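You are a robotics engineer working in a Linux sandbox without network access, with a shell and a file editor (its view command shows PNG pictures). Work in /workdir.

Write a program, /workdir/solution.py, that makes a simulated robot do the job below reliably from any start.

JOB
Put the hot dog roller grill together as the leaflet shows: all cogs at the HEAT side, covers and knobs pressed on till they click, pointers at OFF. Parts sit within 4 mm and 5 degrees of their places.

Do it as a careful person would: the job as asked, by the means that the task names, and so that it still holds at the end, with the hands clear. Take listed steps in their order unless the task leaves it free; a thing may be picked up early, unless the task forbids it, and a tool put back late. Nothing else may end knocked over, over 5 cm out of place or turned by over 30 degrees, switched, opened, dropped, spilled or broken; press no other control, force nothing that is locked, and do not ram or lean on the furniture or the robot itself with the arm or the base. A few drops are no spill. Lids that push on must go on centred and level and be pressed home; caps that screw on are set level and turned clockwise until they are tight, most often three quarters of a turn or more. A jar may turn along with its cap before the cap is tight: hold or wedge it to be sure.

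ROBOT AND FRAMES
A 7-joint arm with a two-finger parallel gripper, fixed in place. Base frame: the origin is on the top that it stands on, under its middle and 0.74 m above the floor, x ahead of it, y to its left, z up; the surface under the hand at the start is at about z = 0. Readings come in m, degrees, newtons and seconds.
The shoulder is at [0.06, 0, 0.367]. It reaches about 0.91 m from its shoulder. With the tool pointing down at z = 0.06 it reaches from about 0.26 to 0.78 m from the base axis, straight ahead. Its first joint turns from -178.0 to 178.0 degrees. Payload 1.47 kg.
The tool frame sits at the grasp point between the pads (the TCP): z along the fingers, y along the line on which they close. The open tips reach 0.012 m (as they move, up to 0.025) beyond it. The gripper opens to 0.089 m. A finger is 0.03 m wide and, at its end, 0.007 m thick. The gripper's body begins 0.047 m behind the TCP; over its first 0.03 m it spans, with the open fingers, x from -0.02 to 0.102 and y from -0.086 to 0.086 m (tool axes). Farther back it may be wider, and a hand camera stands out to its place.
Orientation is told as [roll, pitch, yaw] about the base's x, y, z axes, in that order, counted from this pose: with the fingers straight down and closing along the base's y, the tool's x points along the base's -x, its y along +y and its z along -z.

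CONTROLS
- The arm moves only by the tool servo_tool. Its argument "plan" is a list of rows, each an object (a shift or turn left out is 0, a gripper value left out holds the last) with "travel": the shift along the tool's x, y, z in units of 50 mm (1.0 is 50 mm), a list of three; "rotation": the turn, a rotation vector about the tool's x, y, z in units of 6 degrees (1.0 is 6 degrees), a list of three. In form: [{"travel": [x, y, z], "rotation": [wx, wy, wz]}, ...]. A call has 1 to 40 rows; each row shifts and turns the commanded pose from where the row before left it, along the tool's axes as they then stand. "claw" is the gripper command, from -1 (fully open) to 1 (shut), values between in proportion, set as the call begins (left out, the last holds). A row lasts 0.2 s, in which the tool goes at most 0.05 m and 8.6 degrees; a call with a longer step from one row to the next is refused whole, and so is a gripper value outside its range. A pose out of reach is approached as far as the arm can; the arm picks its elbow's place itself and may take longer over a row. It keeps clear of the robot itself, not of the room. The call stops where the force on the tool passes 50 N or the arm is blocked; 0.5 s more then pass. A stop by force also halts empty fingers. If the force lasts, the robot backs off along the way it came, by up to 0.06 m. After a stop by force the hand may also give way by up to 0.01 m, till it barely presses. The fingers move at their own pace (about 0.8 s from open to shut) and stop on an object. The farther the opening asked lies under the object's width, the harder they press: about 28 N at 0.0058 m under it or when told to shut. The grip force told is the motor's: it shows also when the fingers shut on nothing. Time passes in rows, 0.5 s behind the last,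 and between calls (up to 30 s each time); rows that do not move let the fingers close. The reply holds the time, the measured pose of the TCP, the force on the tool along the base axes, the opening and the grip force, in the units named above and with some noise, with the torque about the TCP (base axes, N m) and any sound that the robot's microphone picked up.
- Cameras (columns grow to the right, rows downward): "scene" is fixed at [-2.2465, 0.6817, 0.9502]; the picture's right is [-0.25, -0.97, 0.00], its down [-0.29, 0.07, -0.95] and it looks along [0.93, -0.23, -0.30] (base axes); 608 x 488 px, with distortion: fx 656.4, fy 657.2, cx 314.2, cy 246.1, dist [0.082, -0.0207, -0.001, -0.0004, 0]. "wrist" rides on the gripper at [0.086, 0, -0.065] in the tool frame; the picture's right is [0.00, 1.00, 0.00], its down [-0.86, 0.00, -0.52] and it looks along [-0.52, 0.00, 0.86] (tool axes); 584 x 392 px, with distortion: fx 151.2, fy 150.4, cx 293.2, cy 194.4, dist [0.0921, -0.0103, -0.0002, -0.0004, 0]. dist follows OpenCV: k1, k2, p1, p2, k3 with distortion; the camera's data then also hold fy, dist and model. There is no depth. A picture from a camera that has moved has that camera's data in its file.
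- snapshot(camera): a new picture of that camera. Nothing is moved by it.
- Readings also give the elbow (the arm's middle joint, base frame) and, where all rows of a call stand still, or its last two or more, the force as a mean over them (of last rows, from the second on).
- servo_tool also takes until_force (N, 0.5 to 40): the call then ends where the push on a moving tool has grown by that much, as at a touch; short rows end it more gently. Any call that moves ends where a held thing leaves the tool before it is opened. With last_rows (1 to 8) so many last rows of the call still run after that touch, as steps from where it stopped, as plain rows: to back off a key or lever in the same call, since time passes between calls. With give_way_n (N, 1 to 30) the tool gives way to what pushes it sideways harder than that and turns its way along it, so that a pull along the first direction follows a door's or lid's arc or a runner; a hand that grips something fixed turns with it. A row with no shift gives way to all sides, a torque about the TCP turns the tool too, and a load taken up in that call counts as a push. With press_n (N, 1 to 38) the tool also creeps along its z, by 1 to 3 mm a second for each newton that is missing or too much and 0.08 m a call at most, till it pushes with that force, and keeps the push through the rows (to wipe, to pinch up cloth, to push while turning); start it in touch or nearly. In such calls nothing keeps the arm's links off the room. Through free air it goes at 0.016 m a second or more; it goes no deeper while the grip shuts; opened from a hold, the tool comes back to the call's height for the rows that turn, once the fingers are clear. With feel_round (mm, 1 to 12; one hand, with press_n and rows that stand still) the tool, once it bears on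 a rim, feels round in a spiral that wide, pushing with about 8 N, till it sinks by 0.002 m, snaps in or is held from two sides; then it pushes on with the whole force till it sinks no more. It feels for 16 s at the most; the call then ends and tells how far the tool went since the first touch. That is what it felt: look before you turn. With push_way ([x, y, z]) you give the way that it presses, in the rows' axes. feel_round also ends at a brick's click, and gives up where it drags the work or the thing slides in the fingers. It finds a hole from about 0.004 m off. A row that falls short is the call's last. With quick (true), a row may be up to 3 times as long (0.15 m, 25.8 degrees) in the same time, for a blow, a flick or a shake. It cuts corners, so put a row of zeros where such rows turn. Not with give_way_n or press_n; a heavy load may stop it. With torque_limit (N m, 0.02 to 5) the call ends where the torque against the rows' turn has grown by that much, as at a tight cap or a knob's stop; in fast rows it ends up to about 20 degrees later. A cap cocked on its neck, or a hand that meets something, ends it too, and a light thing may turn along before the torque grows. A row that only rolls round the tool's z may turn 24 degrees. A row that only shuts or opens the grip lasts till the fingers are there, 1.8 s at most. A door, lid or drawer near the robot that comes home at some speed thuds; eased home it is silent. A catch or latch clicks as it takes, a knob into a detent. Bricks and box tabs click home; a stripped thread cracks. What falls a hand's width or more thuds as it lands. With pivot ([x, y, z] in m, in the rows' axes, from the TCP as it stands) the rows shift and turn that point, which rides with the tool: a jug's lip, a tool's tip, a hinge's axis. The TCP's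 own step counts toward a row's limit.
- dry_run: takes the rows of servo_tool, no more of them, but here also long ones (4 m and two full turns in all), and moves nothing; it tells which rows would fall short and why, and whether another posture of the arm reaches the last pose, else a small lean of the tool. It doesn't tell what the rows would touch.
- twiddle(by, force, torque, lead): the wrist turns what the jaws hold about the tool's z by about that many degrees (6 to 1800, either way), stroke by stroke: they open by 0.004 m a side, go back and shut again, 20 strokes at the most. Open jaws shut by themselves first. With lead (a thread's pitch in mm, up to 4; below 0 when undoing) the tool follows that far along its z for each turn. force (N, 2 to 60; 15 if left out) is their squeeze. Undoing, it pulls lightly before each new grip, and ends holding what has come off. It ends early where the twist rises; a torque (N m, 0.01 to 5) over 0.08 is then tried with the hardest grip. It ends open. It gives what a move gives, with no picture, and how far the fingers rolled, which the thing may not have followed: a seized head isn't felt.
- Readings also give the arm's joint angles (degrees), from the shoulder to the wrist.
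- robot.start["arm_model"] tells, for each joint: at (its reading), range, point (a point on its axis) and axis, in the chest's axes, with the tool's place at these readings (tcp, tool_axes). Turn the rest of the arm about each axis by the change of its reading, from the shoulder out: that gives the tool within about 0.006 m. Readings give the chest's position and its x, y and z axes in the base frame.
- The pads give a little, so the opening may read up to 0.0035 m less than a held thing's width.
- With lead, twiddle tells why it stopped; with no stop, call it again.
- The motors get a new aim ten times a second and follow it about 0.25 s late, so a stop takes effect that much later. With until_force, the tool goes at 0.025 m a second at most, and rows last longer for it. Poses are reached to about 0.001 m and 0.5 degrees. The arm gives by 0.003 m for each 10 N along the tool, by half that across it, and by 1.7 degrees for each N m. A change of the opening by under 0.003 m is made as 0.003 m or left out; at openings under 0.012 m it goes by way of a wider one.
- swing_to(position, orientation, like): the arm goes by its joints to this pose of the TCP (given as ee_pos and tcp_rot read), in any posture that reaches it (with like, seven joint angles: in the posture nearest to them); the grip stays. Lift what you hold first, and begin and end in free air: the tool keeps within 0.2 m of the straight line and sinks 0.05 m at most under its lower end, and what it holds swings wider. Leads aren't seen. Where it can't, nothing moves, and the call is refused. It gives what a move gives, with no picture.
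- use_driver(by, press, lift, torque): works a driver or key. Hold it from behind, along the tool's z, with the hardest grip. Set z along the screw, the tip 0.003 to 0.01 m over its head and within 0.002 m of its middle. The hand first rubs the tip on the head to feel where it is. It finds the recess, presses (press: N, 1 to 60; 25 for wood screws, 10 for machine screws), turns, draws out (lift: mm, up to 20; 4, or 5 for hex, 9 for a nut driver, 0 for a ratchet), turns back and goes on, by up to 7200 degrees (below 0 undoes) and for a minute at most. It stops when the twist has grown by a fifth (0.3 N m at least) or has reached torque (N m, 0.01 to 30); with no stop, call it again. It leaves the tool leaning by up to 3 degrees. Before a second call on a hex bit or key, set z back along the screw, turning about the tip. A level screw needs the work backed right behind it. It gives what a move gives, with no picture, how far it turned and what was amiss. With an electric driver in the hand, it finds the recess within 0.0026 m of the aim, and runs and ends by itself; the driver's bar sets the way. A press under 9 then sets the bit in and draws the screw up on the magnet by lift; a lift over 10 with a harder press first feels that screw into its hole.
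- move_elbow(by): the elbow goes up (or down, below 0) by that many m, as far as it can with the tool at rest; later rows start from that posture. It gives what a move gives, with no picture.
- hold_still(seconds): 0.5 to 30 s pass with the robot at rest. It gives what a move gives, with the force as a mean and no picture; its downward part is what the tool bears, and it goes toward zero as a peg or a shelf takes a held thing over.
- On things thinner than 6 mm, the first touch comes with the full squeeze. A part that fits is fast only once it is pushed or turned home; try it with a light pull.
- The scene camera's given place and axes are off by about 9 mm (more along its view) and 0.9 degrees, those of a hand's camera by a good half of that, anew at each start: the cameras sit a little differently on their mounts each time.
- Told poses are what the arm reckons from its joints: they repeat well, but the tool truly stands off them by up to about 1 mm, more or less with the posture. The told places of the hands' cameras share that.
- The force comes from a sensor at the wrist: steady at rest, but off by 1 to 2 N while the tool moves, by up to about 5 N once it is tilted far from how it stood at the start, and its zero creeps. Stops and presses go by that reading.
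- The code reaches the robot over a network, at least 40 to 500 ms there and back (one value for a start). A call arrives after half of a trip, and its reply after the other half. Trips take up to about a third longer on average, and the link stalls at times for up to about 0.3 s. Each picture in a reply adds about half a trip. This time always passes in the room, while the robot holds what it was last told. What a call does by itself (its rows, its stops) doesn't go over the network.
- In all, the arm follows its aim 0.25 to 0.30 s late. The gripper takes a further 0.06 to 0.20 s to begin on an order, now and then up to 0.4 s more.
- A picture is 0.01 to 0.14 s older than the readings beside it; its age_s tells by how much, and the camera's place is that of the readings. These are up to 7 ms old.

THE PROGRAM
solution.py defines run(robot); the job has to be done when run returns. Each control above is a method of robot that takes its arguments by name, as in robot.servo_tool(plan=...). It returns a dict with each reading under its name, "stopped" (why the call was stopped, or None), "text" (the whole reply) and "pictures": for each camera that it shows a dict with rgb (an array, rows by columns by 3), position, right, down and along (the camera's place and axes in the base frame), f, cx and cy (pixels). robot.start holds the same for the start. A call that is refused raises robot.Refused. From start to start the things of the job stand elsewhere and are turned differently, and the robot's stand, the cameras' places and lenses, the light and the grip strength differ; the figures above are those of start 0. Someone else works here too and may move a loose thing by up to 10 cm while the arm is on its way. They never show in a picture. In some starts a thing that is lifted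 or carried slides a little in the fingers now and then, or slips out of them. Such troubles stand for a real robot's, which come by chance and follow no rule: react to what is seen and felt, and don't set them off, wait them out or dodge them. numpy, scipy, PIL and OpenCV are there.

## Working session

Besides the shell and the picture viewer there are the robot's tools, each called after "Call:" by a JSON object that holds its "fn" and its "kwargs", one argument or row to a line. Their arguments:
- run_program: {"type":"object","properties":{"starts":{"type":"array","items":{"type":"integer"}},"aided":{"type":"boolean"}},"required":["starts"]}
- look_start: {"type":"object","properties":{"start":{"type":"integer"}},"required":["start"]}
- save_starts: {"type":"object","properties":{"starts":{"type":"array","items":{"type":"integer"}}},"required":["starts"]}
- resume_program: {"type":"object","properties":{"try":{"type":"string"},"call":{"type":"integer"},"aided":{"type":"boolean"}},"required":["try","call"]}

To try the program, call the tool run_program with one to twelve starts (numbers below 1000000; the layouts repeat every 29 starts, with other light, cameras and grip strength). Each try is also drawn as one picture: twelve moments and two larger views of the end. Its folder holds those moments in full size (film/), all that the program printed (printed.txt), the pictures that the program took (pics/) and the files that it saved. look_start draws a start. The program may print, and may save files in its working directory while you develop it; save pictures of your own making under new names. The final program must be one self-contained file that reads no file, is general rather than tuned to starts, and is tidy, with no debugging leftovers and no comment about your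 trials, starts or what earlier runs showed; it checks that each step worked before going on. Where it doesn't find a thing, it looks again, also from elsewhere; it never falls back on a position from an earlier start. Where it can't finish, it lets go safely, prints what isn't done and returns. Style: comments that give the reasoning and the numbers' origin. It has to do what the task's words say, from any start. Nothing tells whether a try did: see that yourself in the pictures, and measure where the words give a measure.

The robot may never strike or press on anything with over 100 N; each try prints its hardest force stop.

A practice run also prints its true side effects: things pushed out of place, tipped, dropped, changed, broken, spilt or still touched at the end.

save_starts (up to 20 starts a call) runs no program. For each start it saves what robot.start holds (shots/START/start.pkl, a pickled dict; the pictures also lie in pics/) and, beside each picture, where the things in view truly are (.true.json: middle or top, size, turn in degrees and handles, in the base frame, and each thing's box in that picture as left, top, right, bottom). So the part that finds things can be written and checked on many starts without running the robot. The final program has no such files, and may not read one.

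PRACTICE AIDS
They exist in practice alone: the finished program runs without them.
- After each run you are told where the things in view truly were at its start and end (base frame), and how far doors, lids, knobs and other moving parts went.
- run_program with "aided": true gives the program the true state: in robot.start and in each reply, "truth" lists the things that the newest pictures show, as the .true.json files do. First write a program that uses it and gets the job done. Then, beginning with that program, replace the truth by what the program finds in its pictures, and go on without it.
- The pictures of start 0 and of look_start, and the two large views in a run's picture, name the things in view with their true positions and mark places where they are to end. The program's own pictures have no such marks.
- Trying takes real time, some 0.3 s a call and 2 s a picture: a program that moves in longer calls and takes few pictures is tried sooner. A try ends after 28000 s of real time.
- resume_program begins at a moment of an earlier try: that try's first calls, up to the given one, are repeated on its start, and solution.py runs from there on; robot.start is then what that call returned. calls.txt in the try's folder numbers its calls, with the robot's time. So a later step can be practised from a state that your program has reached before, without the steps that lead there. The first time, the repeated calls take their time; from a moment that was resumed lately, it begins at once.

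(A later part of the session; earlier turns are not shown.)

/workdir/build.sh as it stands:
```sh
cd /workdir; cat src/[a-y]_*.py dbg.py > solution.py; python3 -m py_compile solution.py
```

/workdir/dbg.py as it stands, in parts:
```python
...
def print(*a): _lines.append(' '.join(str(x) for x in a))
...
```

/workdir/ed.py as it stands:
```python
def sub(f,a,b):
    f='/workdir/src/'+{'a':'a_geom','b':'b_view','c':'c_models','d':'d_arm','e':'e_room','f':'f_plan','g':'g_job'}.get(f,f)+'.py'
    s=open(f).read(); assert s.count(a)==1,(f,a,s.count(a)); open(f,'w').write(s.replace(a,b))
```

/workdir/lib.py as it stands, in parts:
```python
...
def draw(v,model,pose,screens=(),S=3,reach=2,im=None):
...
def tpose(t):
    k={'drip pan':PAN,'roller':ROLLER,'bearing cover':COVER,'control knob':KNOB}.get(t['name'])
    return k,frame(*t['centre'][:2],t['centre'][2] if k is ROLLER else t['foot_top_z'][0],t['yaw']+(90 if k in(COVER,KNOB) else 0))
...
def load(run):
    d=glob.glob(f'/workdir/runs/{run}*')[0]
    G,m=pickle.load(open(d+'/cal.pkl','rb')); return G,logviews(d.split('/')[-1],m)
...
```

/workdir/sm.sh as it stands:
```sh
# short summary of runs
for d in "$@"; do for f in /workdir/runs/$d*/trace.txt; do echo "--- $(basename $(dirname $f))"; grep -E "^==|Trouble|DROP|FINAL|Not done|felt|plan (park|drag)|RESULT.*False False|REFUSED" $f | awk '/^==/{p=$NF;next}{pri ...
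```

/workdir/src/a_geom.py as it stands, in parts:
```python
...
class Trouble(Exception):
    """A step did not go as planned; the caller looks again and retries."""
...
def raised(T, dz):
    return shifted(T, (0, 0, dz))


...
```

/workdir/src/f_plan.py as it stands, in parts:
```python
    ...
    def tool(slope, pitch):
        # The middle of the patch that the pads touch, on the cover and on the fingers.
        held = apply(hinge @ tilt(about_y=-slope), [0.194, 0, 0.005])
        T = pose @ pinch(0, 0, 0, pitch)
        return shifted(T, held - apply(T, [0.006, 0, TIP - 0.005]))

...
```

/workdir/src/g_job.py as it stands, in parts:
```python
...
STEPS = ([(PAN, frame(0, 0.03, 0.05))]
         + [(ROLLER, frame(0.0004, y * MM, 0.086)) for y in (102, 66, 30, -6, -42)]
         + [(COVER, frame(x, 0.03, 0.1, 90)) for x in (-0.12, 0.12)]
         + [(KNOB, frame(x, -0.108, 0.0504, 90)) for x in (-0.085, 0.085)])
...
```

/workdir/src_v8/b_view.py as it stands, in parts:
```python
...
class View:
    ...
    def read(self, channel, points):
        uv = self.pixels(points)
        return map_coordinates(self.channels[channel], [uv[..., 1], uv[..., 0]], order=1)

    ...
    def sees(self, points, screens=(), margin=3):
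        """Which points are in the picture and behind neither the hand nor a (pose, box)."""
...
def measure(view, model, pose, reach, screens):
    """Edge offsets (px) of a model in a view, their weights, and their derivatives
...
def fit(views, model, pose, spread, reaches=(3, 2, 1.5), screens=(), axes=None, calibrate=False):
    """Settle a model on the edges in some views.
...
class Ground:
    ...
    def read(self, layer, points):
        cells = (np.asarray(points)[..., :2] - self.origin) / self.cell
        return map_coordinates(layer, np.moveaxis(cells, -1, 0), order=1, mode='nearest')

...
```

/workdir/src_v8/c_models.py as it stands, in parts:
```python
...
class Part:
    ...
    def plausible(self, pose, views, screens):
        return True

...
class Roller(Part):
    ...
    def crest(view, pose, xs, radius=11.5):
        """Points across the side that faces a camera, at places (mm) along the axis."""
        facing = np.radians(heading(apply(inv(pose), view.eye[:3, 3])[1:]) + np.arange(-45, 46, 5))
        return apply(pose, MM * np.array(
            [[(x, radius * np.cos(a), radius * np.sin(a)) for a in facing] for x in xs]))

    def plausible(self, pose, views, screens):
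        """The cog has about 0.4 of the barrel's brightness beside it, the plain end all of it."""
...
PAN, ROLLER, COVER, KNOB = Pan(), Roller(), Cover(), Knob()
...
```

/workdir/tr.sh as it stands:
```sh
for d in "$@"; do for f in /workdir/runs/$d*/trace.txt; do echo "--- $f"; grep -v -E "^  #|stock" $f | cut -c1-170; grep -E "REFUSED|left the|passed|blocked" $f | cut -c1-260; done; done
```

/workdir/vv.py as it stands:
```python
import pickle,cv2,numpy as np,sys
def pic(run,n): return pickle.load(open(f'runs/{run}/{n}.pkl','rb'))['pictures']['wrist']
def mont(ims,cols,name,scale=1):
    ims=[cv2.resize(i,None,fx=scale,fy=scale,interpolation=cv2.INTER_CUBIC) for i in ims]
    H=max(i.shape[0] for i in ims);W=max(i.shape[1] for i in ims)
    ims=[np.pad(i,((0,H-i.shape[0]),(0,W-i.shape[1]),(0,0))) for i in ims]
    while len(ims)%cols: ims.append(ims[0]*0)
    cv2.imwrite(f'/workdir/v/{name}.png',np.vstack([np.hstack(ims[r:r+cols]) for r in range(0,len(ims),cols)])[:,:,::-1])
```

```bash
cd /workdir; sh sm.sh 051; sh tr.sh 051_start231 | sed -n '/== bearing cover 8/,$p' | head -120
```

```text
--- 051_start219
[9]   plan park [0.37 71.51 0.08 48.65 0.00 0.00] [0.35 85.00 0.03 65.00 0.00 0.00]
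[10] FINAL ok 1/0 0/0 1/0 0/0 1/0 1/0 1/0 1/-1 1/-1 1/-2
--- 051_start221
[10] FINAL ok 1/0 0/0 0/0 1/0 0/0 1/0 0/0 1/0 1/0 1/0
--- 051_start226
[8]   plan drag [0.78 -7.06 0.04 90.00 25.00 0.00] [0.67 -1.52 0.04 95.55 24.88 -2.42]
[10] FINAL ok 0/0 1/0 0/0 1/0 1/0 1/0 0/0 0/0 1/0 1/0
--- 051_start227
      3 [6] roller: it is not where it was seen.
[6] roller: the arm fell short.
[6] roller: it does not sit in the fingers as it should.
[10] FINAL ok 1/0 2/0 2/0 2/0 0/0 0/0 1/0 1/0 0/1 1/0
--- 051_start228
[8]   plan drag [0.77 -2.15 0.04 -0.00 25.00 0.00] [0.69 -9.85 0.04 -7.70 24.77 3.35]
[10] FINAL ok 1/0 1/0 1/0 1/0 1/0 1/0 1/0 0/0 1/1 1/3
--- 051_start230
[10] FINAL ok 1/0 0/0 1/0 1/0 0/0 1/0 0/0 0/0 1/1 1/0
--- 051_start231
[8]   plan drag [0.67 -58.05 0.04 0.00 0.00 0.00] [0.62 -56.85 0.04 1.20 0.00 0.00]
     11 [8] bearing cover: the grill is not where it was.
[8] Not done: bearing cover, control knob, control knob
[8] FINAL BAD 1/0 2/0 0/0 1/0 1/0 0/0 1/-1 206/-29 525/105 372/105
--- 051_start233
[2] roller: it is not where it was seen.
[10] FINAL ok 1/0 0/0 0/0 0/0 1/0 0/0 0/0 1/-1 2/0 1/0
--- 051_start237
[2] roller: it is not where it was seen.
[7] bearing cover: it is not where it was seen.
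[10] control knob: it slipped out of the fingers.
[10]   DROPPED control knob from [278 -409 55] grill frame [312 -48 55] [([0.29, -0.442, 0.01], -148.0, 0, [0.0, 0.02]), ([0.198, -0.016, 0.06], -87.0, 0, [0.05, 0.07])]
[10] FINAL ok 0/0 0/0 2/0 0/0 0/0 0/0 1/0 1/0 1/0 1/-1
--- 051_start238
[10] FINAL BAD 0/1 1/0 1/0 2/0 1/0 1/1 1/1 1/0 1/2 169/2
--- 051_start240
[10] FINAL ok 1/1 1/0 1/0 1/0 1/0 1/0 0/1 1/0 1/0 1/0
--- 051_start244
[9] control knob: it is not where it was seen.
[10]   plan park [0.42 -60.18 0.03 -22.50 0.00 0.00] [0.40 -55.00 0.03 -85.00 0.00 0.00]
[10] FINAL ok 1/0 0/0 0/0 1/0 2/0 1/0 1/0 1/0 1/-1 1/-1
== bearing cover 8
  refind [0.7 1.4 0. ] -0.3 1.0 1.0 TRUE[-0.6 -0.1 0.0] yaw0.0 tilt0
  plan drag [0.67 -58.05 0.04 0.00 0.00 0.00] [0.62 -56.85 0.04 1.20 0.00 0.00]
  refind [-0.2  0.1  0. ] 0.0 1.0 0.92 TRUE[-0.3 -0.1 0.0] yaw-0.0 tilt0
== bearing cover 8
  refind [-2.3 -1.6  0. ] 0.1 1.0 0.95 TRUE[-0.1 -0.0 0.0] yaw-0.1 tilt0
  plan fit [0.63 -57.54 0.03 32.36 0.00 0.00] [0.46 -55.85 0.13 -54.64 0.00 0.00]
  refind [0.  0.2 0. ] 0.1 1.0 0.92 TRUE[-0.2 -0.2 0.0] yaw-0.2 tilt0
  grip [-0.4  0.6 -0.4] [-0.   0.1 -0.2] 0.72 TRUE[1.3 -0.3 0.3] yaw-0.2 tilt0
  route [(0.63, -58, 145), (0.55, -58, 145), (0.51, -57, 145), (0.51, -57, 154), (0.46, -56, 154)]
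  grip [-0. -0.  0.] [ 0.  -0.1 -0. ] 0.84 TRUE[0.2 0.1 -0.1] yaw0.2 tilt0
  local grill [-0.  -1.1 -0. ] -0.05 0.0 59
Trouble with the bearing cover: the grill is not where it was.
== bearing cover 8
  route [(0.46, -56, 154), (0.45, -78, 154), (0.41, -85, 154), (0.41, -85, 154)]
  refind grill [ 0.2 -0.1  0. ] 0.96
  survey False [(0.43, -91.0, -10.0), (0.33, -91.0, -10.0), (0.33, -91.0, 80.0), (0.43, -79.0, 80.0)]
  refind [0.2 0.2 0. ] -0.0 1.0 0.98 TRUE[0.1 0.4 0.0] yaw-0.1 tilt0
  plan fit [0.41 -85.10 0.03 4.76 0.00 0.00] [0.46 -55.85 0.13 -54.64 0.00 0.00]
  refind [0.2 0.3 0. ] -0.1 1.0 0.95 TRUE[-0.1 0.1 0.0] yaw-0.1 tilt0
  grip [-0.   0.6 -0.3] [-0.   0.1 -0.2] 0.89 TRUE[1.1 -1.0 -0.3] yaw-0.2 tilt0
  route [(0.41, -85, 85), (0.55, -78, 85), (0.51, -67, 85), (0.51, -67, 154), (0.46, -56, 154)]
  grip [-0.1  0.1  0.8] [-0.  -0.1 -0.1] 0.86 TRUE[0.3 -0.5 -0.5] yaw-0.0 tilt0
  local grill [-0.  -1.4 -0. ] -0.06 0.0 59
Trouble with the bearing cover: the grill is not where it was.
== bearing cover 8
  route [(0.46, -56, 155), (0.56, -64, 155), (0.56, -64, 155)]
  refind grill [ 0.1 -0.1  0. ] 0.95
  survey False [(0.57, -74.0, 10.0), (0.57, -62.0, 100.0), (0.57, -62.0, 10.0), (0.47, -62.0, 10.0)]
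  refind [0.4 0.4 0. ] -0.0 1.0 0.97 TRUE[-0.3 0.3 -0.0] yaw-0.1 tilt0
  plan fit [0.56 -64.14 0.03 -34.22 0.00 0.00] [0.46 -55.85 0.13 -54.64 0.00 0.00]
  refind [0.3 0.2 0. ] -0.0 1.0 0.97 TRUE[-0.6 0.1 -0.0] yaw-0.0 tilt0
  grip [ 0.   0.6 -0.2] [ 0. -0. -0.] 0.85 TRUE[0.8 -0.4 0.3] yaw-0.0 tilt0
  route [(0.56, -64, 85), (0.55, -60, 85), (0.53, -59, 85), (0.53, -59, 154), (0.46, -56, 154)]
  grip [-0.1  0.   0. ] [-0. -0. -0.] 0.86 TRUE[0.5 -0.5 -0.2] yaw0.2 tilt0
  local grill [-0.  -1.3 -0. ] -0.06 0.0 59
Trouble with the bearing cover: the grill is not where it was.
== bearing cover 8
  route [(0.46, -56, 154), (0.56, -74, 154), (0.56, -74, 154)]
  refind grill [0.3 0.1 0. ] 0.95
  survey False [(0.6, -81.0, 120.0), (0.5, -81.0, 120.0), (0.5, -69.0, -60.0), (0.6, -69.0, 30.0)]
  refind [0.6 0.1 0. ] -0.0 1.0 0.98 TRUE[-0.3 -0.5 0.0] yaw0.0 tilt0
  plan fit [0.56 -73.98 0.03 -43.97 0.00 0.00] [0.46 -55.85 0.13 -54.64 0.00 0.00]
  refind [0. 0. 0.] -0.0 1.0 0.97 TRUE[-0.4 -0.5 0.0] yaw0.0 tilt0
  grip [-0.1  0.4 -0.3] [-0.   0.1 -0. ] 0.91 TRUE[1.3 0.1 0.4] yaw0.1 tilt0
  route [(0.56, -74, 85), (0.55, -60, 85), (0.53, -59, 85), (0.53, -59, 154), (0.46, -56, 154)]
  grip [-0.1  0.2  0.3] [-0. -0. -0.] 0.85 TRUE[1.0 -0.7 -0.2] yaw-0.6 tilt0
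  local grill [-0. -1. -0.] -0.03 0.0 59
Trouble with the bearing cover: the grill is not where it was.
== bearing cover 8
  route [(0.46, -56, 154), (0.56, -64, 154), (0.56, -64, 154)]
  refind grill [ 0.3 -0.1  0. ] 0.95
  survey False [(0.53, -76.0, -30.0), (0.53, -64.0, -30.0), (0.63, -64.0, 60.0), (0.53, -64.0, 60.0)]
  refind [0.1 0.4 0. ] -0.0 1.0 0.97 TRUE[-0.4 0.4 0.0] yaw-0.1 tilt0
  plan fit [0.56 -64.14 0.03 -34.28 0.00 0.00] [0.46 -55.85 0.13 -54.64 0.00 0.00]
  refind [ 0.4 -0.   0. ] -0.0 1.0 0.96 TRUE[-0.8 0.4 0.0] yaw-0.1 tilt0
  grip [-0.1  0.5 -0. ] [-0.   0.2  0.1] 0.84 TRUE[0.8 -0.1 -0.2] yaw-0.1 tilt0
  route [(0.56, -64, 85), (0.55, -60, 85), (0.53, -59, 85), (0.53, -59, 153), (0.46, -56, 153)]
  grip [-0.2  0.  -0. ] [-0.  -0.1 -0.1] 0.86 TRUE[0.8 -0.4 0.2] yaw-0.6 tilt0
  local grill [-0.  -1.2 -0. ] -0.03 0.0 59
Trouble with the bearing cover: the grill is not where it was.
== bearing cover 8
  route [(0.46, -56, 154), (0.56, -74, 154), (0.56, -74, 154)]
  refind grill [ 0. -0.  0.] 0.95
  survey False [(0.57, -83.0, -10.0), (0.57, -83.0, -100.0), (0.57, -71.0, -100.0), (0.57, -71.0, -10.0)]
  refind [-0.1  0.1  0. ] -0.0 1.0 0.99 TRUE[-0.6 -0.1 0.0] yaw-0.2 tilt0
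  plan fit [0.56 -73.99 0.03 -44.15 0.00 0.00] [0.46 -55.85 0.13 -54.64 0.00 0.00]
  refind [0.2 0.1 0. ] -0.0 1.0 0.97 TRUE[-0.8 -0.2 0.0] yaw-0.1 tilt0
  grip [-0.4  0.5 -0. ] [-0.   0.1  0. ] 0.92 TRUE[0.9 -0.4 0.4] yaw-0.2 tilt0
  route [(0.56, -74, 85), (0.55, -60, 85), (0.53, -59, 85), (0.53, -59, 154), (0.46, -56, 154)]
  grip [ 0.2 -0.  -0.1] [-0. -0. -0.] 0.84 TRUE[0.4 -0.4 0.2] yaw0.3 tilt0
  local grill [-0.  -1.3 -0. ] -0.07 0.0 59
Trouble with the bearing cover: the grill is not where it was.
== bearing cover 8
  route [(0.46, -56, 154), (0.56, -64, 154), (0.56, -64, 154)]
  refind grill [0.1 0.1 0. ] 0.96
  survey False [(0.5, -78.0, 10.0), (0.6, -66.0, 100.0), (0.6, -66.0, -80.0), (0.6, -66.0, 10.0)]
  refind [ 0.3 -0.3  0. ] 0.1 1.0 0.97 TRUE[0.1 0.5 0.0] yaw-0.0 tilt0
  plan fit [0.56 -64.06 0.03 -34.11 0.00 0.00] [0.46 -55.85 0.13 -54.64 0.00 0.00]
  refind [0.2 0.4 0. ] -0.0 1.0 0.96 TRUE[-0.1 0.0 0.0] yaw-0.0 tilt0
  grip [-0.2  0.8 -0.4] [-0.   0.1  0.1] 0.85 TRUE[0.2 -0.3 0.6] yaw-0.1 tilt0
  route [(0.56, -64, 85), (0.55, -60, 85), (0.53, -59, 85), (0.53, -59, 154), (0.46, -56, 154)]
  grip [-0.3 -0.3  0.1] [-0.  -0.  -0.1] 0.86 TRUE[0.7 -0.2 0.1] yaw0.0 tilt0
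  local grill [-0.  -1.1 -0. ] -0.07 0.0 59
Trouble with the bearing cover: the grill is not where it was.
== bearing cover 8
  route [(0.46, -56, 154), (0.56, -74, 154), (0.56, -74, 154)]
  refind grill [0.3 0.1 0. ] 0.95
  survey False [(0.53, -85.0, 30.0), (0.53, -73.0, -60.0), (0.53, -73.0, 120.0), (0.53, -73.0, 30.0)]
  refind [0.4 0.4 0. ] -0.0 1.0 0.97 TRUE[-0.5 -0.0 0.0] yaw-0.3 tilt0
  plan fit [0.56 -73.97 0.03 -44.31 0.00 0.00] [0.46 -55.85 0.13 -54.64 0.00 0.00]
  refind [0.2 0.1 0. ] -0.0 1.0 0.96 TRUE[-0.7 -0.1 0.0] yaw-0.3 tilt0
  grip [-0.5  0.6 -0.1] [-0.   0.1 -0.1] 0.92 TRUE[0.7 -0.4 -0.4] yaw-0.4 tilt0
  route [(0.56, -74, 85), (0.55, -60, 85), (0.53, -59, 85), (0.53, -59, 154), (0.46, -56, 154)]
  grip [-0.2  0.  -0.1] [-0.  -0.1 -0. ] 0.84 TRUE[1.0 -0.4 -0.2] yaw0.2 tilt0
  local grill [-0.  -1.3 -0. ] -0.05 0.0 59
Trouble with the bearing cover: the grill is not where it was.
== bearing cover 8
  route [(0.46, -56, 154), (0.56, -64, 154), (0.56, -64, 154)]
  refind grill [ 0. -0.  0.] 0.95
  survey False [(0.57, -68.0, -30.0), (0.57, -68.0, 60.0), (0.47, -68.0, 60.0), (0.57, -56.0, -120.0)]
  refind [0.4 0.5 0. ] -0.0 1.0 0.97 TRUE[-0.4 0.2 0.0] yaw0.1 tilt0
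  plan fit [0.56 -64.07 0.03 -34.00 0.00 0.00] [0.46 -55.85 0.13 -54.64 0.00 0.00]
  refind [0.1 0.1 0. ] -0.0 1.0 0.97 TRUE[-0.6 0.0 0.0] yaw0.1 tilt0
  grip [-0.5  0.4 -0.2] [ 0.  -0.3 -0. ] 0.82 TRUE[0.5 -0.3 0.6] yaw0.2 tilt0
  route [(0.56, -64, 86), (0.55, -60, 86), (0.53, -59, 86), (0.53, -59, 154), (0.46, -56, 154)]
  grip [0.  0.1 0.1] [-0.  -0.  -0.1] 0.86 TRUE[0.2 -0.0 0.4] yaw0.2 tilt0
  local grill [-0. -1. -0.] -0.06 0.0 60
Trouble with the bearing cover: the grill is not where it was.
== bearing cover 8
  route [(0.46, -56, 154), (0.55, -69, 154), (0.56, -74, 154), (0.56, -74, 154)]
  refind grill [ 0.2 -0.   0. ] 0.95
  survey False [(0.6, -75.0, 80.0), (0.5, -75.0, -100.0), (0.5, -75.0, -10.0), (0.6, -75.0, -10.0)]
  refind [0.2 0.1 0. ] -0.1 1.0 1.0 TRUE[-0.2 0.1 0.0] yaw-0.2 tilt0
  plan fit [0.56 -73.95 0.03 -44.14 0.00 0.00] [0.46 -55.85 0.13 -54.64 0.00 0.00]
  refind [0.1 0.3 0. ] -0.0 1.0 0.97 TRUE[-0.3 -0.2 0.0] yaw-0.2 tilt0
  grip [ 0.1  0.9 -0.2] [0.  0.1 0.1] 0.92 TRUE[0.9 -0.4 -0.1] yaw-0.3 tilt0
  route [(0.56, -74, 85), (0.55, -60, 85), (0.53, -59, 85), (0.53, -59, 154), (0.46, -56, 154)]
  grip [ 0.  -0.3  0.1] [-0. -0. -0.] 0.84 TRUE[0.1 0.1 0.0] yaw-0.5 tilt0
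  local grill [-0. -1. -0.] -0.06 0.0 60
```

```bash
cd /workdir && cat lib.py; grep -n -B3 "local grill.* 0.0 59" runs/051_start231/trace.txt | head -8 | cut -c1-200
```

```text
import glob,pickle,sys,os
for _f in sorted(glob.glob('/workdir/src/[a-y]_*.py')): exec(compile(open(_f).read(),_f,'exec'))
from vv import mont
def toolpose(r):
    T=np.eye(4); T[:3,:3]=Rotation.from_euler('xyz',r['tcp_rot'],degrees=True).as_matrix()@np.diag([-1.,1,-1]); T[:3,3]=r['ee_pos']; return T
def oldview(run,n,mount):
    d=pickle.load(open(f'/workdir/runs/{run}/{n}.pkl','rb'))
    v=View(d['pictures']['wrist'],toolpose(d['last']),d['last']['finger_gap'],mount); v.info=d; return v
def draw(v,model,pose,screens=(),S=3,reach=2,im=None):
    if im is None: im=cv2.resize(v.rgb,None,fx=S,fy=S,interpolation=cv2.INTER_CUBIC).clip(0,255).astype(np.uint8)
    for ch,P,n in visible_edges(v,model,pose,screens):
        uv=v.pixels(apply(pose,P))
        o,w=find_edges(v,ch,uv,n,reach)
        for u,oo,ww in zip(uv,o,w):
            c=(0,0,255) if ww<0.15 else ((0,255,0) if abs(oo)<0.7 else (255,0,255))
            cv2.circle(im,tuple(((u+.5)*S*8-4).astype(int)),8,c,-1,cv2.LINE_AA,3)
    return im
def ortho(v,T,O,ex,ey,w,h,res,step=10,lab=''):
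    O=np.array(O,float); ex=np.array(ex,float); ey=np.array(ey,float)
    a=(np.arange(int(w/res))+.5)*res; b=(np.arange(int(h/res))+.5)*res
    u=v.pixels(apply(T,(O+a[None,:,None]*ex+b[:,None,None]*ey)*MM)).astype(np.float32)
    im=cv2.remap(v.rgb,u[...,0],u[...,1],cv2.INTER_CUBIC).clip(0,255).astype(np.uint8); ov=im.copy()
    a0=O@np.abs(ex); b0=O@np.abs(ey); sa=ex.sum(); sb=ey.sum()
    for t in range(-300,300,step):
        x=int((t-a0)*sa/res); y=int((t-b0)*sb/res)
        for I in (im,ov):
            if 0<=x<im.shape[1]: cv2.putText(I,str(t),(x+1,10),0,0.33,(0,255,255))
            if 0<=y<im.shape[0]: cv2.putText(I,str(t),(0,y-1),0,0.33,(0,255,255))
        if 0<=x<im.shape[1]: cv2.line(ov,(x,0),(x,9999),(0,255,255),1)
        if 0<=y<im.shape[0]: cv2.line(ov,(0,y),(9999,y),(0,255,255),1)
    im=cv2.addWeighted(im,0.75,ov,0.25,0); cv2.putText(im,lab,(30,28),0,0.5,(255,255,0))
    return im
def logviews(run,mount):
    L=pickle.load(open(glob.glob(f'/workdir/runs/{run}*/log.pkl')[0],'rb')); V={}; last=L[0][2]
    for i,(n,k,o) in enumerate(L):
        if isinstance(o,dict) and 'ee_pos' in o: last=o
        if n in('snapshot','start'):
            V[i]=View(o['pictures']['wrist'],toolpose(last),last['finger_gap'],mount); V[i].truth=o.get('truth')
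    return V
def u8(v): return v.rgb.astype(np.uint8)

def tpose(t):
    k={'drip pan':PAN,'roller':ROLLER,'bearing cover':COVER,'control knob':KNOB}.get(t['name'])
    return k,frame(*t['centre'][:2],t['centre'][2] if k is ROLLER else t['foot_top_z'][0],t['yaw']+(90 if k in(COVER,KNOB) else 0))
def gmap(g): return (np.dstack([g.solid*(1-0.6*g.dark),g.solid*(1-g.red)*(1-0.6*g.dark),g.solid*(1-g.red)])*np.where(g.seen,255,90)[...,None]).astype(np.uint8)[::-1,::-1]
def survey(run):
    d=glob.glob(f'/workdir/runs/{run}*')[0]
    G,m=pickle.load(open(d+'/cal.pkl','rb')); V=logviews(d.split('/')[-1],m); V.pop(0)
    S=list(V.values())[:7]; T={}
    for v in S:
        for x in v.truth or []: T[(x['name'],tuple(x['centre']))]=x
    return G,S,list(T.values())
def foot(t):
    return apply(frame(*t['centre'][:2],0,t['yaw']),np.array([[1,1,0],[-1,1,0],[-1,-1,0],[1,-1,0]])*np.array(t['size'])/2)
def overlay(im,g,pts,c,closed=True):
    p=((pts[:,:2]-g.origin)/g.cell); n=im.shape[0]-1
    cv2.polylines(im,[np.c_[n-p[:,1],n-p[:,0]].round().astype(np.int32)],closed,c,1)
def load(run):
    d=glob.glob(f'/workdir/runs/{run}*')[0]
    G,m=pickle.load(open(d+'/cal.pkl','rb')); return G,logviews(d.split('/')[-1],m)
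def heldviews(V,name):
    out=[]
    for i,v in V.items():
        T=[t for t in v.truth or [] if t['name']==name]
        k=T and tpose(T[0])[0]
        if T and abs(v.gap-k.width)<0.002:
            t=min(T,key=lambda t:np.linalg.norm((np.array(t['centre'])-v.tool[:3,3])))
            p=frame(*t['centre'],tpose(t)[1][0,0]*0+heading(tpose(t)[1][:,0]))@frame(z=-k.bulk.mean(0)[2])
            if np.linalg.norm(p[:3,3]-v.tool[:3,3])<0.1: out.append((i,v,p,t))
    return out
def wrap(d): return (d+180)%360-180
def surveys():
    D=pickle.load(open('/workdir/v/surveys.pkl','rb'))
    for s in sorted(D):
        run,G,P,m,T=D[s]; yield s,G,[View(p,t,g,m) for p,t,g in P],T
425-  #319 servo plan=3 until=8 t587 [320.2 -381.7 150.5] [0.0 -0.2 178.6] F[0.2 -0.5 -0.4] M[0.07 0.04 0.01] g29.9 q[-56 15 -0 130 -0 35 -54]  
426-  #320 snap
427-  grip [-0. -0.  0.] [ 0.  -0.1 -0. ] 0.84 TRUE[0.2 0.1 -0.1] yaw0.2 tilt0
428:  local grill [-0.  -1.1 -0. ] -0.05 0.0 59
--
483-  #362 servo plan=3 until=8 t661 [319.9 -382.1 151.0] [0.1 -0.2 178.8] F[0.1 -0.6 -0.2] M[0.06 0.03 0.00] g29.9 q[-55 15 -1 130 0 35 -54]  
484-  #363 snap
485-  grip [-0.1  0.1  0.8] [-0.  -0.1 -0.1] 0.86 TRUE[0.3 -0.5 -0.5] yaw-0.0 tilt0
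```

```bash
cd /workdir && cat > t51.py <<'EOF'
from lib import *
G,V=load('051_start231')
v=V[320]
fitted=[(G@p,k.bulk) for k,p in STEPS[:7]]
held=(raised(G@STEPS[7][1],0.021),COVER.bulk)
im=draw(v,grill_edges,G,fitted+[held],S=2)
cv2.imwrite('v/a.png',im[...,::-1])
for r in (3,2,1.5):
    print([ (m.shape) for m in measure(v,grill_edges,G,r,fitted+[held])])
print(fit([v], grill_edges, G, (1, 1, 0.5, 0, 0, 0.2), screens=fitted+[held]))
EOF
python3 t51.py; grep -h "local grill" runs/04[6-9]*/trace.txt runs/05*/trace.txt | awk '{print $(NF-1), $NF}' | sort -n | awk '$1<0.6' | uniq -c | head -60;  grep -h "local grill" runs/04[6-9]*/trace.txt runs/05*/trace.txt | wc -l
```

```text
[(59, 14)]
[(59, 14)]
[(59, 14)]
(array([[-2.19592950e-02,  9.99758866e-01,  0.00000000e+00,
         2.77121345e-01],
       [-9.99758866e-01, -2.19592950e-02,  0.00000000e+00,
        -2.61806905e-01],
       [ 0.00000000e+00,  0.00000000e+00,  1.00000000e+00,
        -1.44179598e-05],
       [ 0.00000000e+00,  0.00000000e+00,  0.00000000e+00,
         1.00000000e+00]]), 0.0)
     20 0.0 0
      3 0.0 10
      1 0.0 12
      1 0.0 4
      1 0.0 5
      9 0.0 59
      2 0.0 60
      1 0.0 8
      1 0.27 42
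      1 0.54 73
      1 0.54 80
704
```

View /workdir/v/a.png

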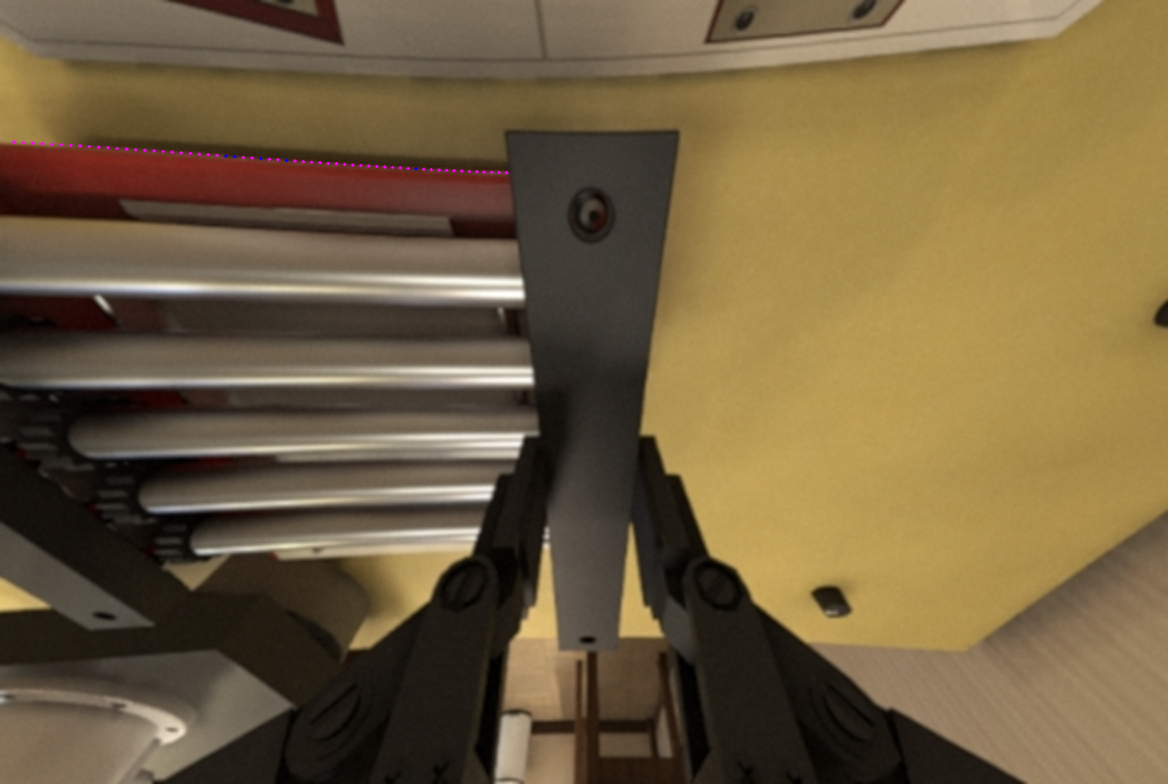

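```bash
cd /workdir && grep -h "until=6 give_=2" runs/04[6-9]*/trace.txt runs/05*/trace.txt | grep -c TOUCH; grep -h -A1 "until=6 give_=2" runs/04[6-9]*/trace.txt runs/05*/trace.txt | grep -v TOUCH | grep -A1 "^  #" | cut -c1-220 | head -20;  grep -h "touch at" runs/04[6-9]*/trace.txt runs/05*/trace.txt | tr -d '[]' | awk '{print int($5+100.5)-100}' | sort -n | uniq -c; sh tr.sh 051_start227 | sed -n '/== roller 6/,/== bearing cover 7/p' | head -70
```

```text
347
      1 -2
     59 -1
    168 0
     72 1
     32 2
      6 3
      3 4
      3 5
      1 6
      1 7
      1 9
== roller 6
  refind [ 3.3 10.8  0. ] 1.9 1.0 0.79 TRUE[-1.3 1.1 10.5] yaw0.2 tilt3
  sounded 9.4 TRUE[-1.3 1.1 1.1] yaw0.2 tilt3
  plan fit [0.31 72.03 0.04 17.27 0.00 0.00] [0.32 13.03 0.10 -31.53 0.00 0.00]
  refind [-0.  0.  0.] 0.0 1.0 0.0 TRUE[-1.3 1.1 1.1] yaw0.2 tilt3
Trouble with the roller: it is not where it was seen.
== roller 6
  survey False [(0.23, 65.0, 80.0), (0.33, 77.0, -100.0), (0.33, 77.0, -10.0), (0.23, 77.0, -100.0)]
  refind [0. 0. 0.] 0.0 1.0 0.0 TRUE[-0.4 1.4 0.0] yaw0.6 tilt3
Trouble with the roller: it is not where it was seen.
== roller 6
  survey False [(0.27, 58.0, 10.0), (0.27, 70.0, 100.0), (0.37, 70.0, -80.0), (0.27, 82.0, -80.0)]
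  refind [0. 0. 0.] -0.0 1.0 0.0 TRUE[-0.8 0.7 0.0] yaw0.1 tilt3
Trouble with the roller: it is not where it was seen.
== roller 6
  survey False [(0.3, 63.0, 120.0), (0.4, 63.0, -60.0), (0.3, 75.0, -60.0), (0.3, 75.0, 30.0)]
  refind [ 7.5 -0.3  0. ] -1.2 1.0 0.55 TRUE[74.1 1.1 0.0] yaw-179.1 tilt3
Trouble with the roller: the arm fell short.
== roller 6
  survey False [(0.23, 68.0, 60.0), (0.23, 80.0, 60.0), (0.23, 80.0, -30.0), (0.23, 92.0, -120.0)]
  refind [3.  1.8 0. ] 0.0 1.0 0.52 TRUE[71.1 -0.7 0.0] yaw-179.1 tilt3
  sounded -1.4 TRUE[71.1 -0.7 1.4] yaw-179.1 tilt3
  plan fit [0.26 75.90 0.04 21.76 0.00 0.00] [0.29 8.42 0.10 143.86 0.00 0.00]
  refind [5.  0.1 0. ] 0.2 1.0 0.41 TRUE[66.1 -1.0 1.4] yaw-179.3 tilt3
Trouble with the roller: it does not sit in the fingers as it should.
== roller 6
  draw out [-18. 109.   0.]
  route [(0.36, 83, 130), (0.5, 68, 130), (0.5, 68, 130)]
  survey False [(0.47, 61.0, -100.0), (0.47, 61.0, -10.0), (0.47, 61.0, 80.0), (0.47, 73.0, -100.0)]
  refind [1.8 0.2 0. ] 0.3 1.0 0.58 TRUE[-0.4 0.5 0.5] yaw-0.2 tilt28
  sounded -0.9 TRUE[-0.4 6.3 1.4] yaw-1.2 tilt53
  plan fit [0.52 70.29 0.03 101.12 0.00 0.00] [0.30 9.79 0.10 145.23 0.00 0.00]
  refind [0.1 0.  0. ] 0.1 1.0 0.37 TRUE[-0.4 6.3 1.4] yaw-1.3 tilt53
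  refind [-0.2  6.  -0. ] -0.9 1.0 0.63 TRUE[-0.2 0.3 1.4] yaw-0.4 tilt53
  sounded -0.3 TRUE[-0.7 1.2 1.7] yaw-0.4 tilt56
  plan fit [0.52 70.19 0.03 101.78 0.00 0.00] [0.30 9.79 0.10 145.23 0.00 0.00]
  refind [-0.   0.8  0. ] 0.1 1.0 0.63 TRUE[-0.7 0.4 1.7] yaw-0.5 tilt56
  grip [0.1 0.  0. ] [-0.  0.  0.] 1.0 TRUE[-0.3 -0.1 -1.3] yaw-0.4 tilt56
  draw out [ 17. -10.   0.]
  route [(0.52, 68, 86), (0.35, 53, 86), (0.34, 48, 86), (0.34, 48, 155), (0.3, 10, 155)]
  grip [-0.3 -0.   0. ] [-0. -0.  0.] 1.0 TRUE[-0.3 -0.9 -0.6] yaw-0.7 tilt56
  local grill [-0.5  0.1  0.1] 0.1 1.0 212
  touch at [-0.3  0.  -0.6] 0.7
  local grill [-0.4  0.1 -0.1] 0.11 0.98 269
  RESULT roller False [0. 0. 0.] 0.0 TRUE[-0.4 1.1 -0.0] yaw-0.6 tilt56
== bearing cover 7
```

```bash
cd /workdir && awk '/== roller 6/{f=1} f' runs/051_start227/trace.txt | grep -E -A1 "snap" | grep -B1 refind | grep -E "snap|refind" | head -16 | cut -c1-120;  grep -E "short|out of reach" runs/051_start227/trace.txt | cut -c1-400
```

```text
  #210 snap
  refind [ 3.3 10.8  0. ] 1.9 1.0 0.79 TRUE[-1.3 1.1 10.5] yaw0.2 tilt3
  #217 snap
  refind [-0.  0.  0.] 0.0 1.0 0.0 TRUE[-1.3 1.1 1.1] yaw0.2 tilt3
  #235 snap
  refind [0. 0. 0.] 0.0 1.0 0.0 TRUE[-0.4 1.4 0.0] yaw0.6 tilt3
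  #252 snap
  refind [0. 0. 0.] -0.0 1.0 0.0 TRUE[-0.8 0.7 0.0] yaw0.1 tilt3
  #270 snap
  refind [ 7.5 -0.3  0. ] -1.2 1.0 0.55 TRUE[74.1 1.1 0.0] yaw-179.1 tilt3
  #290 snap
  refind [3.  1.8 0. ] 0.0 1.0 0.52 TRUE[71.1 -0.7 0.0] yaw-179.1 tilt3
  #297 snap
  refind [5.  0.1 0. ] 0.2 1.0 0.41 TRUE[66.1 -1.0 1.4] yaw-179.3 tilt3
  #329 snap
  refind [1.8 0.2 0. ] 0.3 1.0 0.58 TRUE[-0.4 0.5 0.5] yaw-0.2 tilt28
  #272 servo plan=4 t498 [106.8 242.2 103.8] [35.6 -8.2 -130.7] F[0.4 0.0 0.6] M[0.07 0.10 -0.02] g0.0 q[75 13 18 148 -29 55 66]  {'out of reach, approached as far as the arm can': "row 2 (row 2: the arm would meet the robot's body; short by 0.017 m and 0.0 degrees)"}
Trouble with the roller: the arm fell short.
```

```bash
cd /workdir && cat > t52.py <<'EOF'
from lib import *
G,V=load('051_start227')
ims=[]
for i in (210,217,235,252):
    v=V[i]
    t=min([t for t in v.truth if t['name']=='roller'],key=lambda t:t['centre'][2])
    p=tpose(t)[1]
    print(i,t['centre'],t['yaw'])
    for xs in ((-96, -83), (94, 83)):
        P=ROLLER.crest(v,p,xs); print('   ',xs,v.sees(P).all(),v.read('red',P).mean(1).round())
    ims.append(draw(v,ROLLER.edges,p,S=2)[::1])
cv2.imwrite('v/a.png',cv2.resize(np.vstack([np.hstack(ims[:2]),np.hstack(ims[2:])]),None,fx=0.75,fy=0.75,interpolation=cv2.INTER_AREA)[...,::-1])
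EOF
python3 t52.py
```

```text
210 [0.148, 0.282, 0.024] -125.0
    (-96, -83) True [ 50. 144.]
    (94, 83) False [21. 22.]
217 [0.148, 0.282, 0.024] -125.0
    (-96, -83) True [ 57. 151.]
    (94, 83) True [25. 40.]
235 [0.148, 0.282, 0.024] -125.0
    (-96, -83) True [ 52. 153.]
    (94, 83) True [39. 67.]
252 [0.148, 0.282, 0.024] -125.0
    (-96, -83) True [ 51. 151.]
    (94, 83) True [43. 68.]
```

View /workdir/v/a.png

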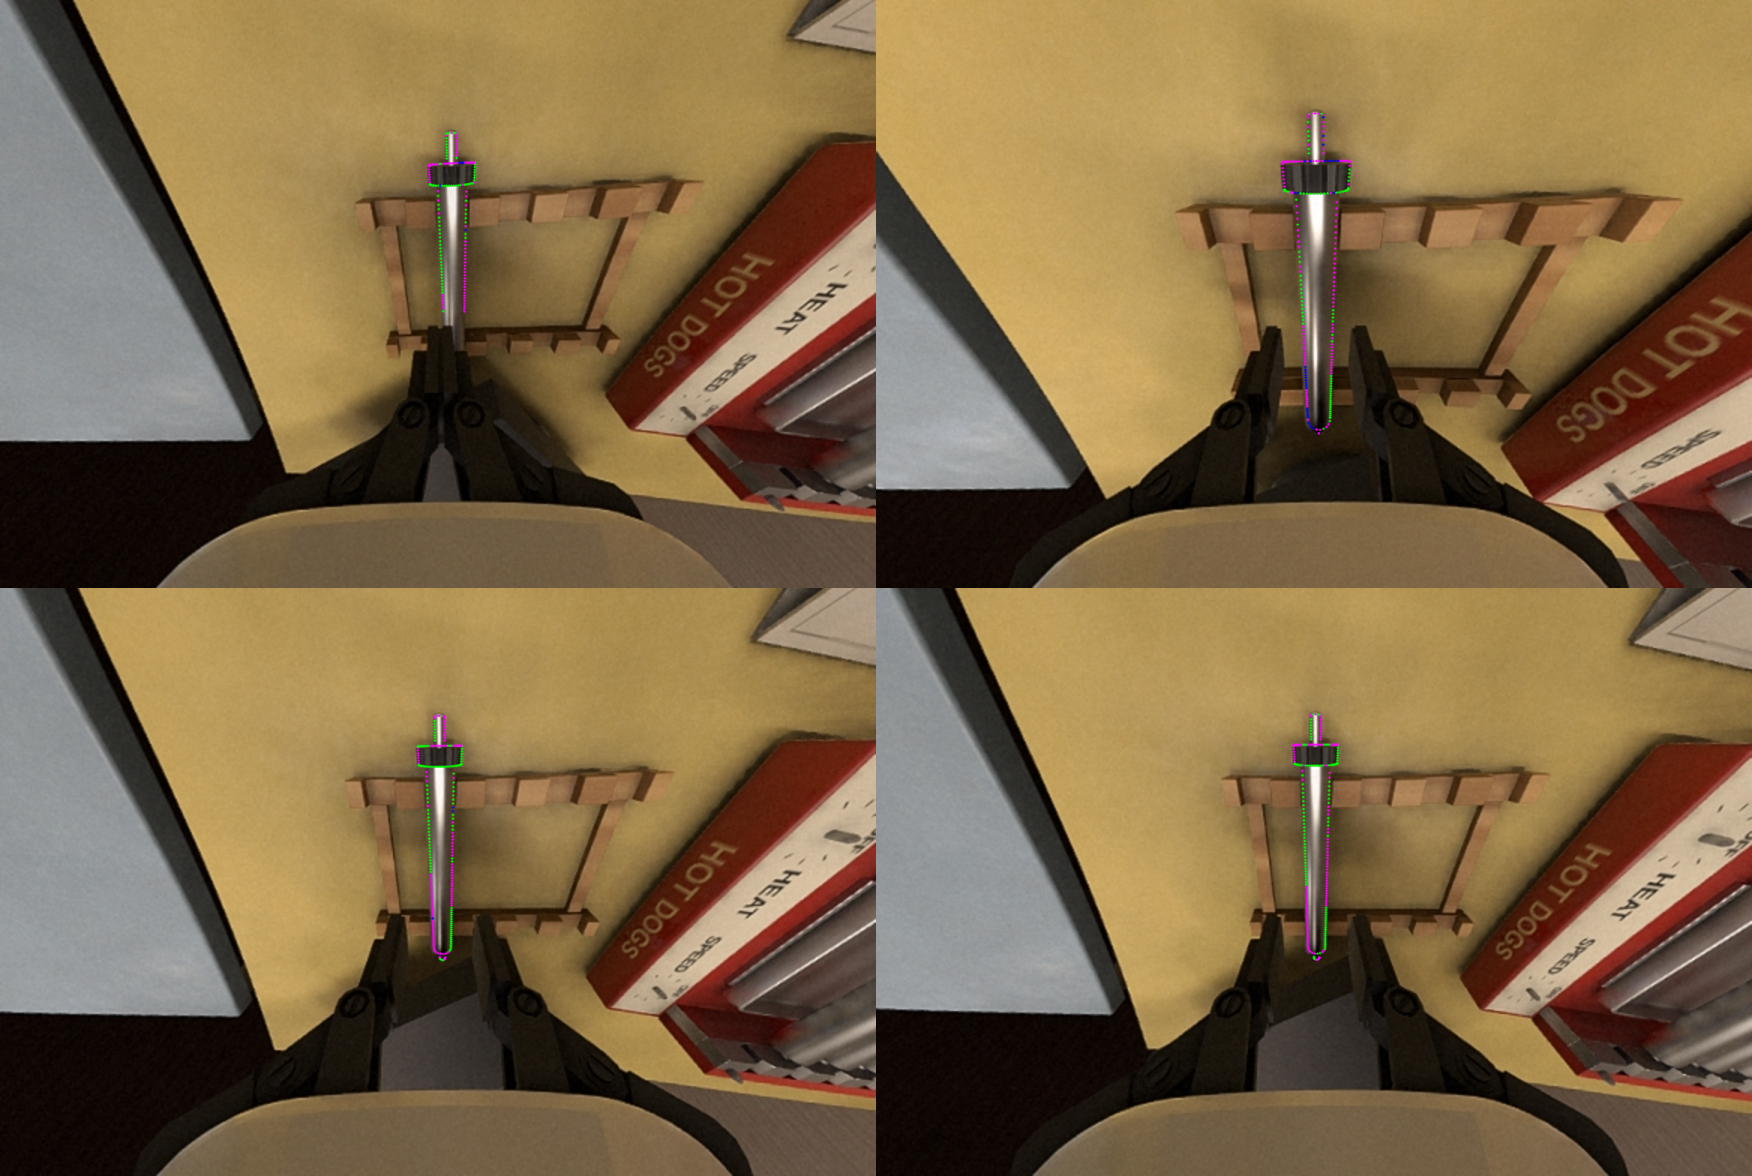

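```bash
cd /workdir && cat > p2.py <<'EOF'
from ed import sub
sub('c','''    def plausible(self, pose, views, screens):
        """The cog has about 0.4 of the barrel's brightness beside it, the plain end all of it."""
        right = []
        for xs in ((-96, -83), (94, 83)):
            crests = [(view, self.crest(view, pose, xs)) for view in views]
            light = [v.read('red', P).mean(1) for v, P in crests if v.sees(P, screens).all()]
            if light:
                right.append((np.divide(*np.sum(light, 0)) < 0.67) == (xs[0] < 0))
        return bool(right) and all(right)
''','''    def plausible(self, pose, views, screens):
        """The cog has about 0.4 of the barrel's brightness beside it. The plain end has all of
        it, or down to 0.6 where it mirrors something black. One end in view will do."""
        def brightness(xs):
            crests = [(view, self.crest(view, pose, xs)) for view in views]
            light = [v.read('red', P).mean(1) for v, P in crests if v.sees(P, screens).all()]
            return light and np.divide(*np.sum(light, 0))

        cog, plain = brightness((-96, -83)), brightness((94, 83))
        return bool(cog or plain) and (cog or 0.54) < min(0.67, 0.8 * (plain or 1))
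''')
sub('g','''        if shown > 40 and share < 0.45:
            raise Trouble('the grill is not where it was')
        return grill
''','''        if share > 0.45:
            return grill
        # A single edge, of up to 70 points, may just be lost in a shadow.
        if shown > 70 and not self.grill_refound:
            raise Trouble('the grill is not where it was')
        return room.grill
''')
sub('g','''            room.grill = grill

''','''            room.grill = grill
        self.grill_refound = True

''')
sub('g','''        self.surveys = 0
''','''        self.grill_refound = False      # since the last part went in
        self.surveys = 0
''')
sub('g','''            arm.clicked = False
            return
''','''            arm.clicked = self.grill_refound = False
            return
''')
sub('g','''            if arm.tool[2, 3] - target[2, 3] < kind.seated:
''','''            if not arm.state['stopped']:
                raise Trouble('nothing bears it at its place')
            if arm.tool[2, 3] - target[2, 3] < kind.seated:
''')
EOF
python3 p2.py && sh build.sh && ls t4*.py t50.py && head -30 t50.py && grep -l "surveys()" t*.py
```

```text
t4.py
t40.py
t41.py
t42.py
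t43.py
t44.py
t45.py
t46.py
t47.py
t48.py
t49.py
t50.py
from t48 import *
for r,z,lean in ((0.34,0.225,20),(0.35,0.22,23),(0.36,0.215,25)):
    G=hand_pose(r,0,z,0,lean); a=posture(G); b,e=K.ik(G[:3,3],G[:3,:3],np.array([89,28,-109,148,-118,-38,113.])); print(r,z,lean)
    for f in np.linspace(0,1,7): print('   lin',show(a+(b-a)*f))
    q=b
    for P in list(sweep(G,hand_pose(0.135,0,0.175,0,-5),(0.01,3,.02,10,2)))+[hand_pose(0.135,0,z,0,-5) for z in np.arange(0.17,0.07,-0.01)]:
        q,e=K.ik(P[:3,3],P[:3,:3],q,0,15)
    print('   in',show(q))
t39.py
t40.py
t41.py
```

```bash
cd /workdir && head -40 t39.py t40.py t41.py; ls -la v/surveys.pkl; df -h /workdir | tail -1
```

```text
==> t39.py <==
from lib import *
def leaflet_edges(M):
    return [('any',loop(np.array([(-210,0,0),(210,0,0),(210,0,303),(-210,0,303)])*MM),8*MM,[])]
R=[]
for s,G,S,T in surveys():
    t=[t for t in T if t['name']=='grill leaflet']
    if not t: print(s,'none'); continue
    t=t[0]
    F=frame(*t['centre'][:2],0,t['yaw'])
    P,sh=fit(S,leaflet_edges,F@LEAFLET_FACE,(5,5,5,2,2,2),(5,4,3,2,1.5))
    D=inv(F)@P; R.append(np.r_[D[:3,3]*1000,Rotation.from_matrix(D[:3,:3]).as_rotvec(degrees=True),sh])
    print(s,t['size'],R[-1].round(1),(inv(G)@F)[:2,3].round(3),round(heading((inv(G)@F)[:,0])))
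print(np.median(R,0))

==> t40.py <==
from lib import *
import time
LEAFLET_FACE = frame(0,-0.0965,0.004) @ tilt(about_x=-30)
def leaflet_edges(M):
    return [('any',loop(apply(LEAFLET_FACE,np.array([(-210,0,0),(210,0,0),(210,0,303),(-210,0,303)])*MM)),8*MM,[])]
def table(ground,mask,k=7):
    bare = cv2.morphologyEx(mask.astype(np.uint8), cv2.MORPH_OPEN, np.ones((k, k)))
    patches = [p for p in cv2.findContours(bare, cv2.RETR_EXTERNAL, cv2.CHAIN_APPROX_NONE)[0] if cv2.contourArea(p) * ground.cell ** 2 > 0.03]
    middle, size, yaw = cv2.minAreaRect(np.vstack(patches)[..., ::-1].copy())
    return 'x'.join(f'{x*ground.cell:.2f}' for x in sorted(size))
for s,G,S,T in surveys():
    t=[t for t in T if t['name']=='grill leaflet'][0]
    F=frame(*t['centre'][:2],0,t['yaw'])
    hue=table_hue(S); ground=Ground(S,hue,(0.25,0),0.9); t0=time.time()
    out=[table(ground,ground.bare)]
    B=np.full(ground.bare.shape,-1.0)
    for v in S:
        uv=v.pixels(ground.points); seen=v.sees(ground.points); a,b=hues(v)
        B=np.maximum(B,np.where(seen,sample((b-hue[1]-np.abs(a-hue[0])).astype(np.float32),uv),-1))
    out+=[table(ground,ground.bare&(B>th)) for th in (-0.2,-0.15,-0.1)]+[np.round(hue,2)]
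    known = np.min([distance(ground.points * [1, 1, 0] + [0, 0, z], T_, b) for T_, b, z in [(G, GRILL_BODY, 0.02), (BASE, STAND[0], 0.08)]], 0) < 0.01
    gap=~ground.bare&~known
    ground.seen[:]=True
    for x,y,yaw in ground.match(gap,*LEAFLET_FOOT,np.arange(0,180,3),8):
        foot=min((frame(x,y,0,yaw+a) for a in (0,180)),key=lambda T: apply(inv(T),G[:3,3])[1])
        screens=[(G,b) for b in GRILL_SOLIDS[:3]]
        foot,sc=search(S,leaflet_edges,foot,{0:(24,4),1:(16,4),5:(4,1)},screens)
        out.append(('*' if apart(F,foot)[0]<0.02 else '')+f'{sc:.0f}')
    print(s,*out,f'{time.time()-t0:.1f}s',flush=True)

==> t41.py <==
from lib import *
for s,G,S,T in surveys():
    t=[t for t in T if t['name']=='grill leaflet'][0]
    F=frame(*t['centre'][:2],0,t['yaw'])
    room=Room(S,G); print(s,np.round(apart(room.leaflet,F@LEAFLET_FACE),3),room.table[1][1,:2].round(3),end='; ',flush=True)
-rw-r--r-- 1 agent agent 178119292 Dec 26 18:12 v/surveys.pkl
/dev/vda        252G   11G   71G  14% /
```

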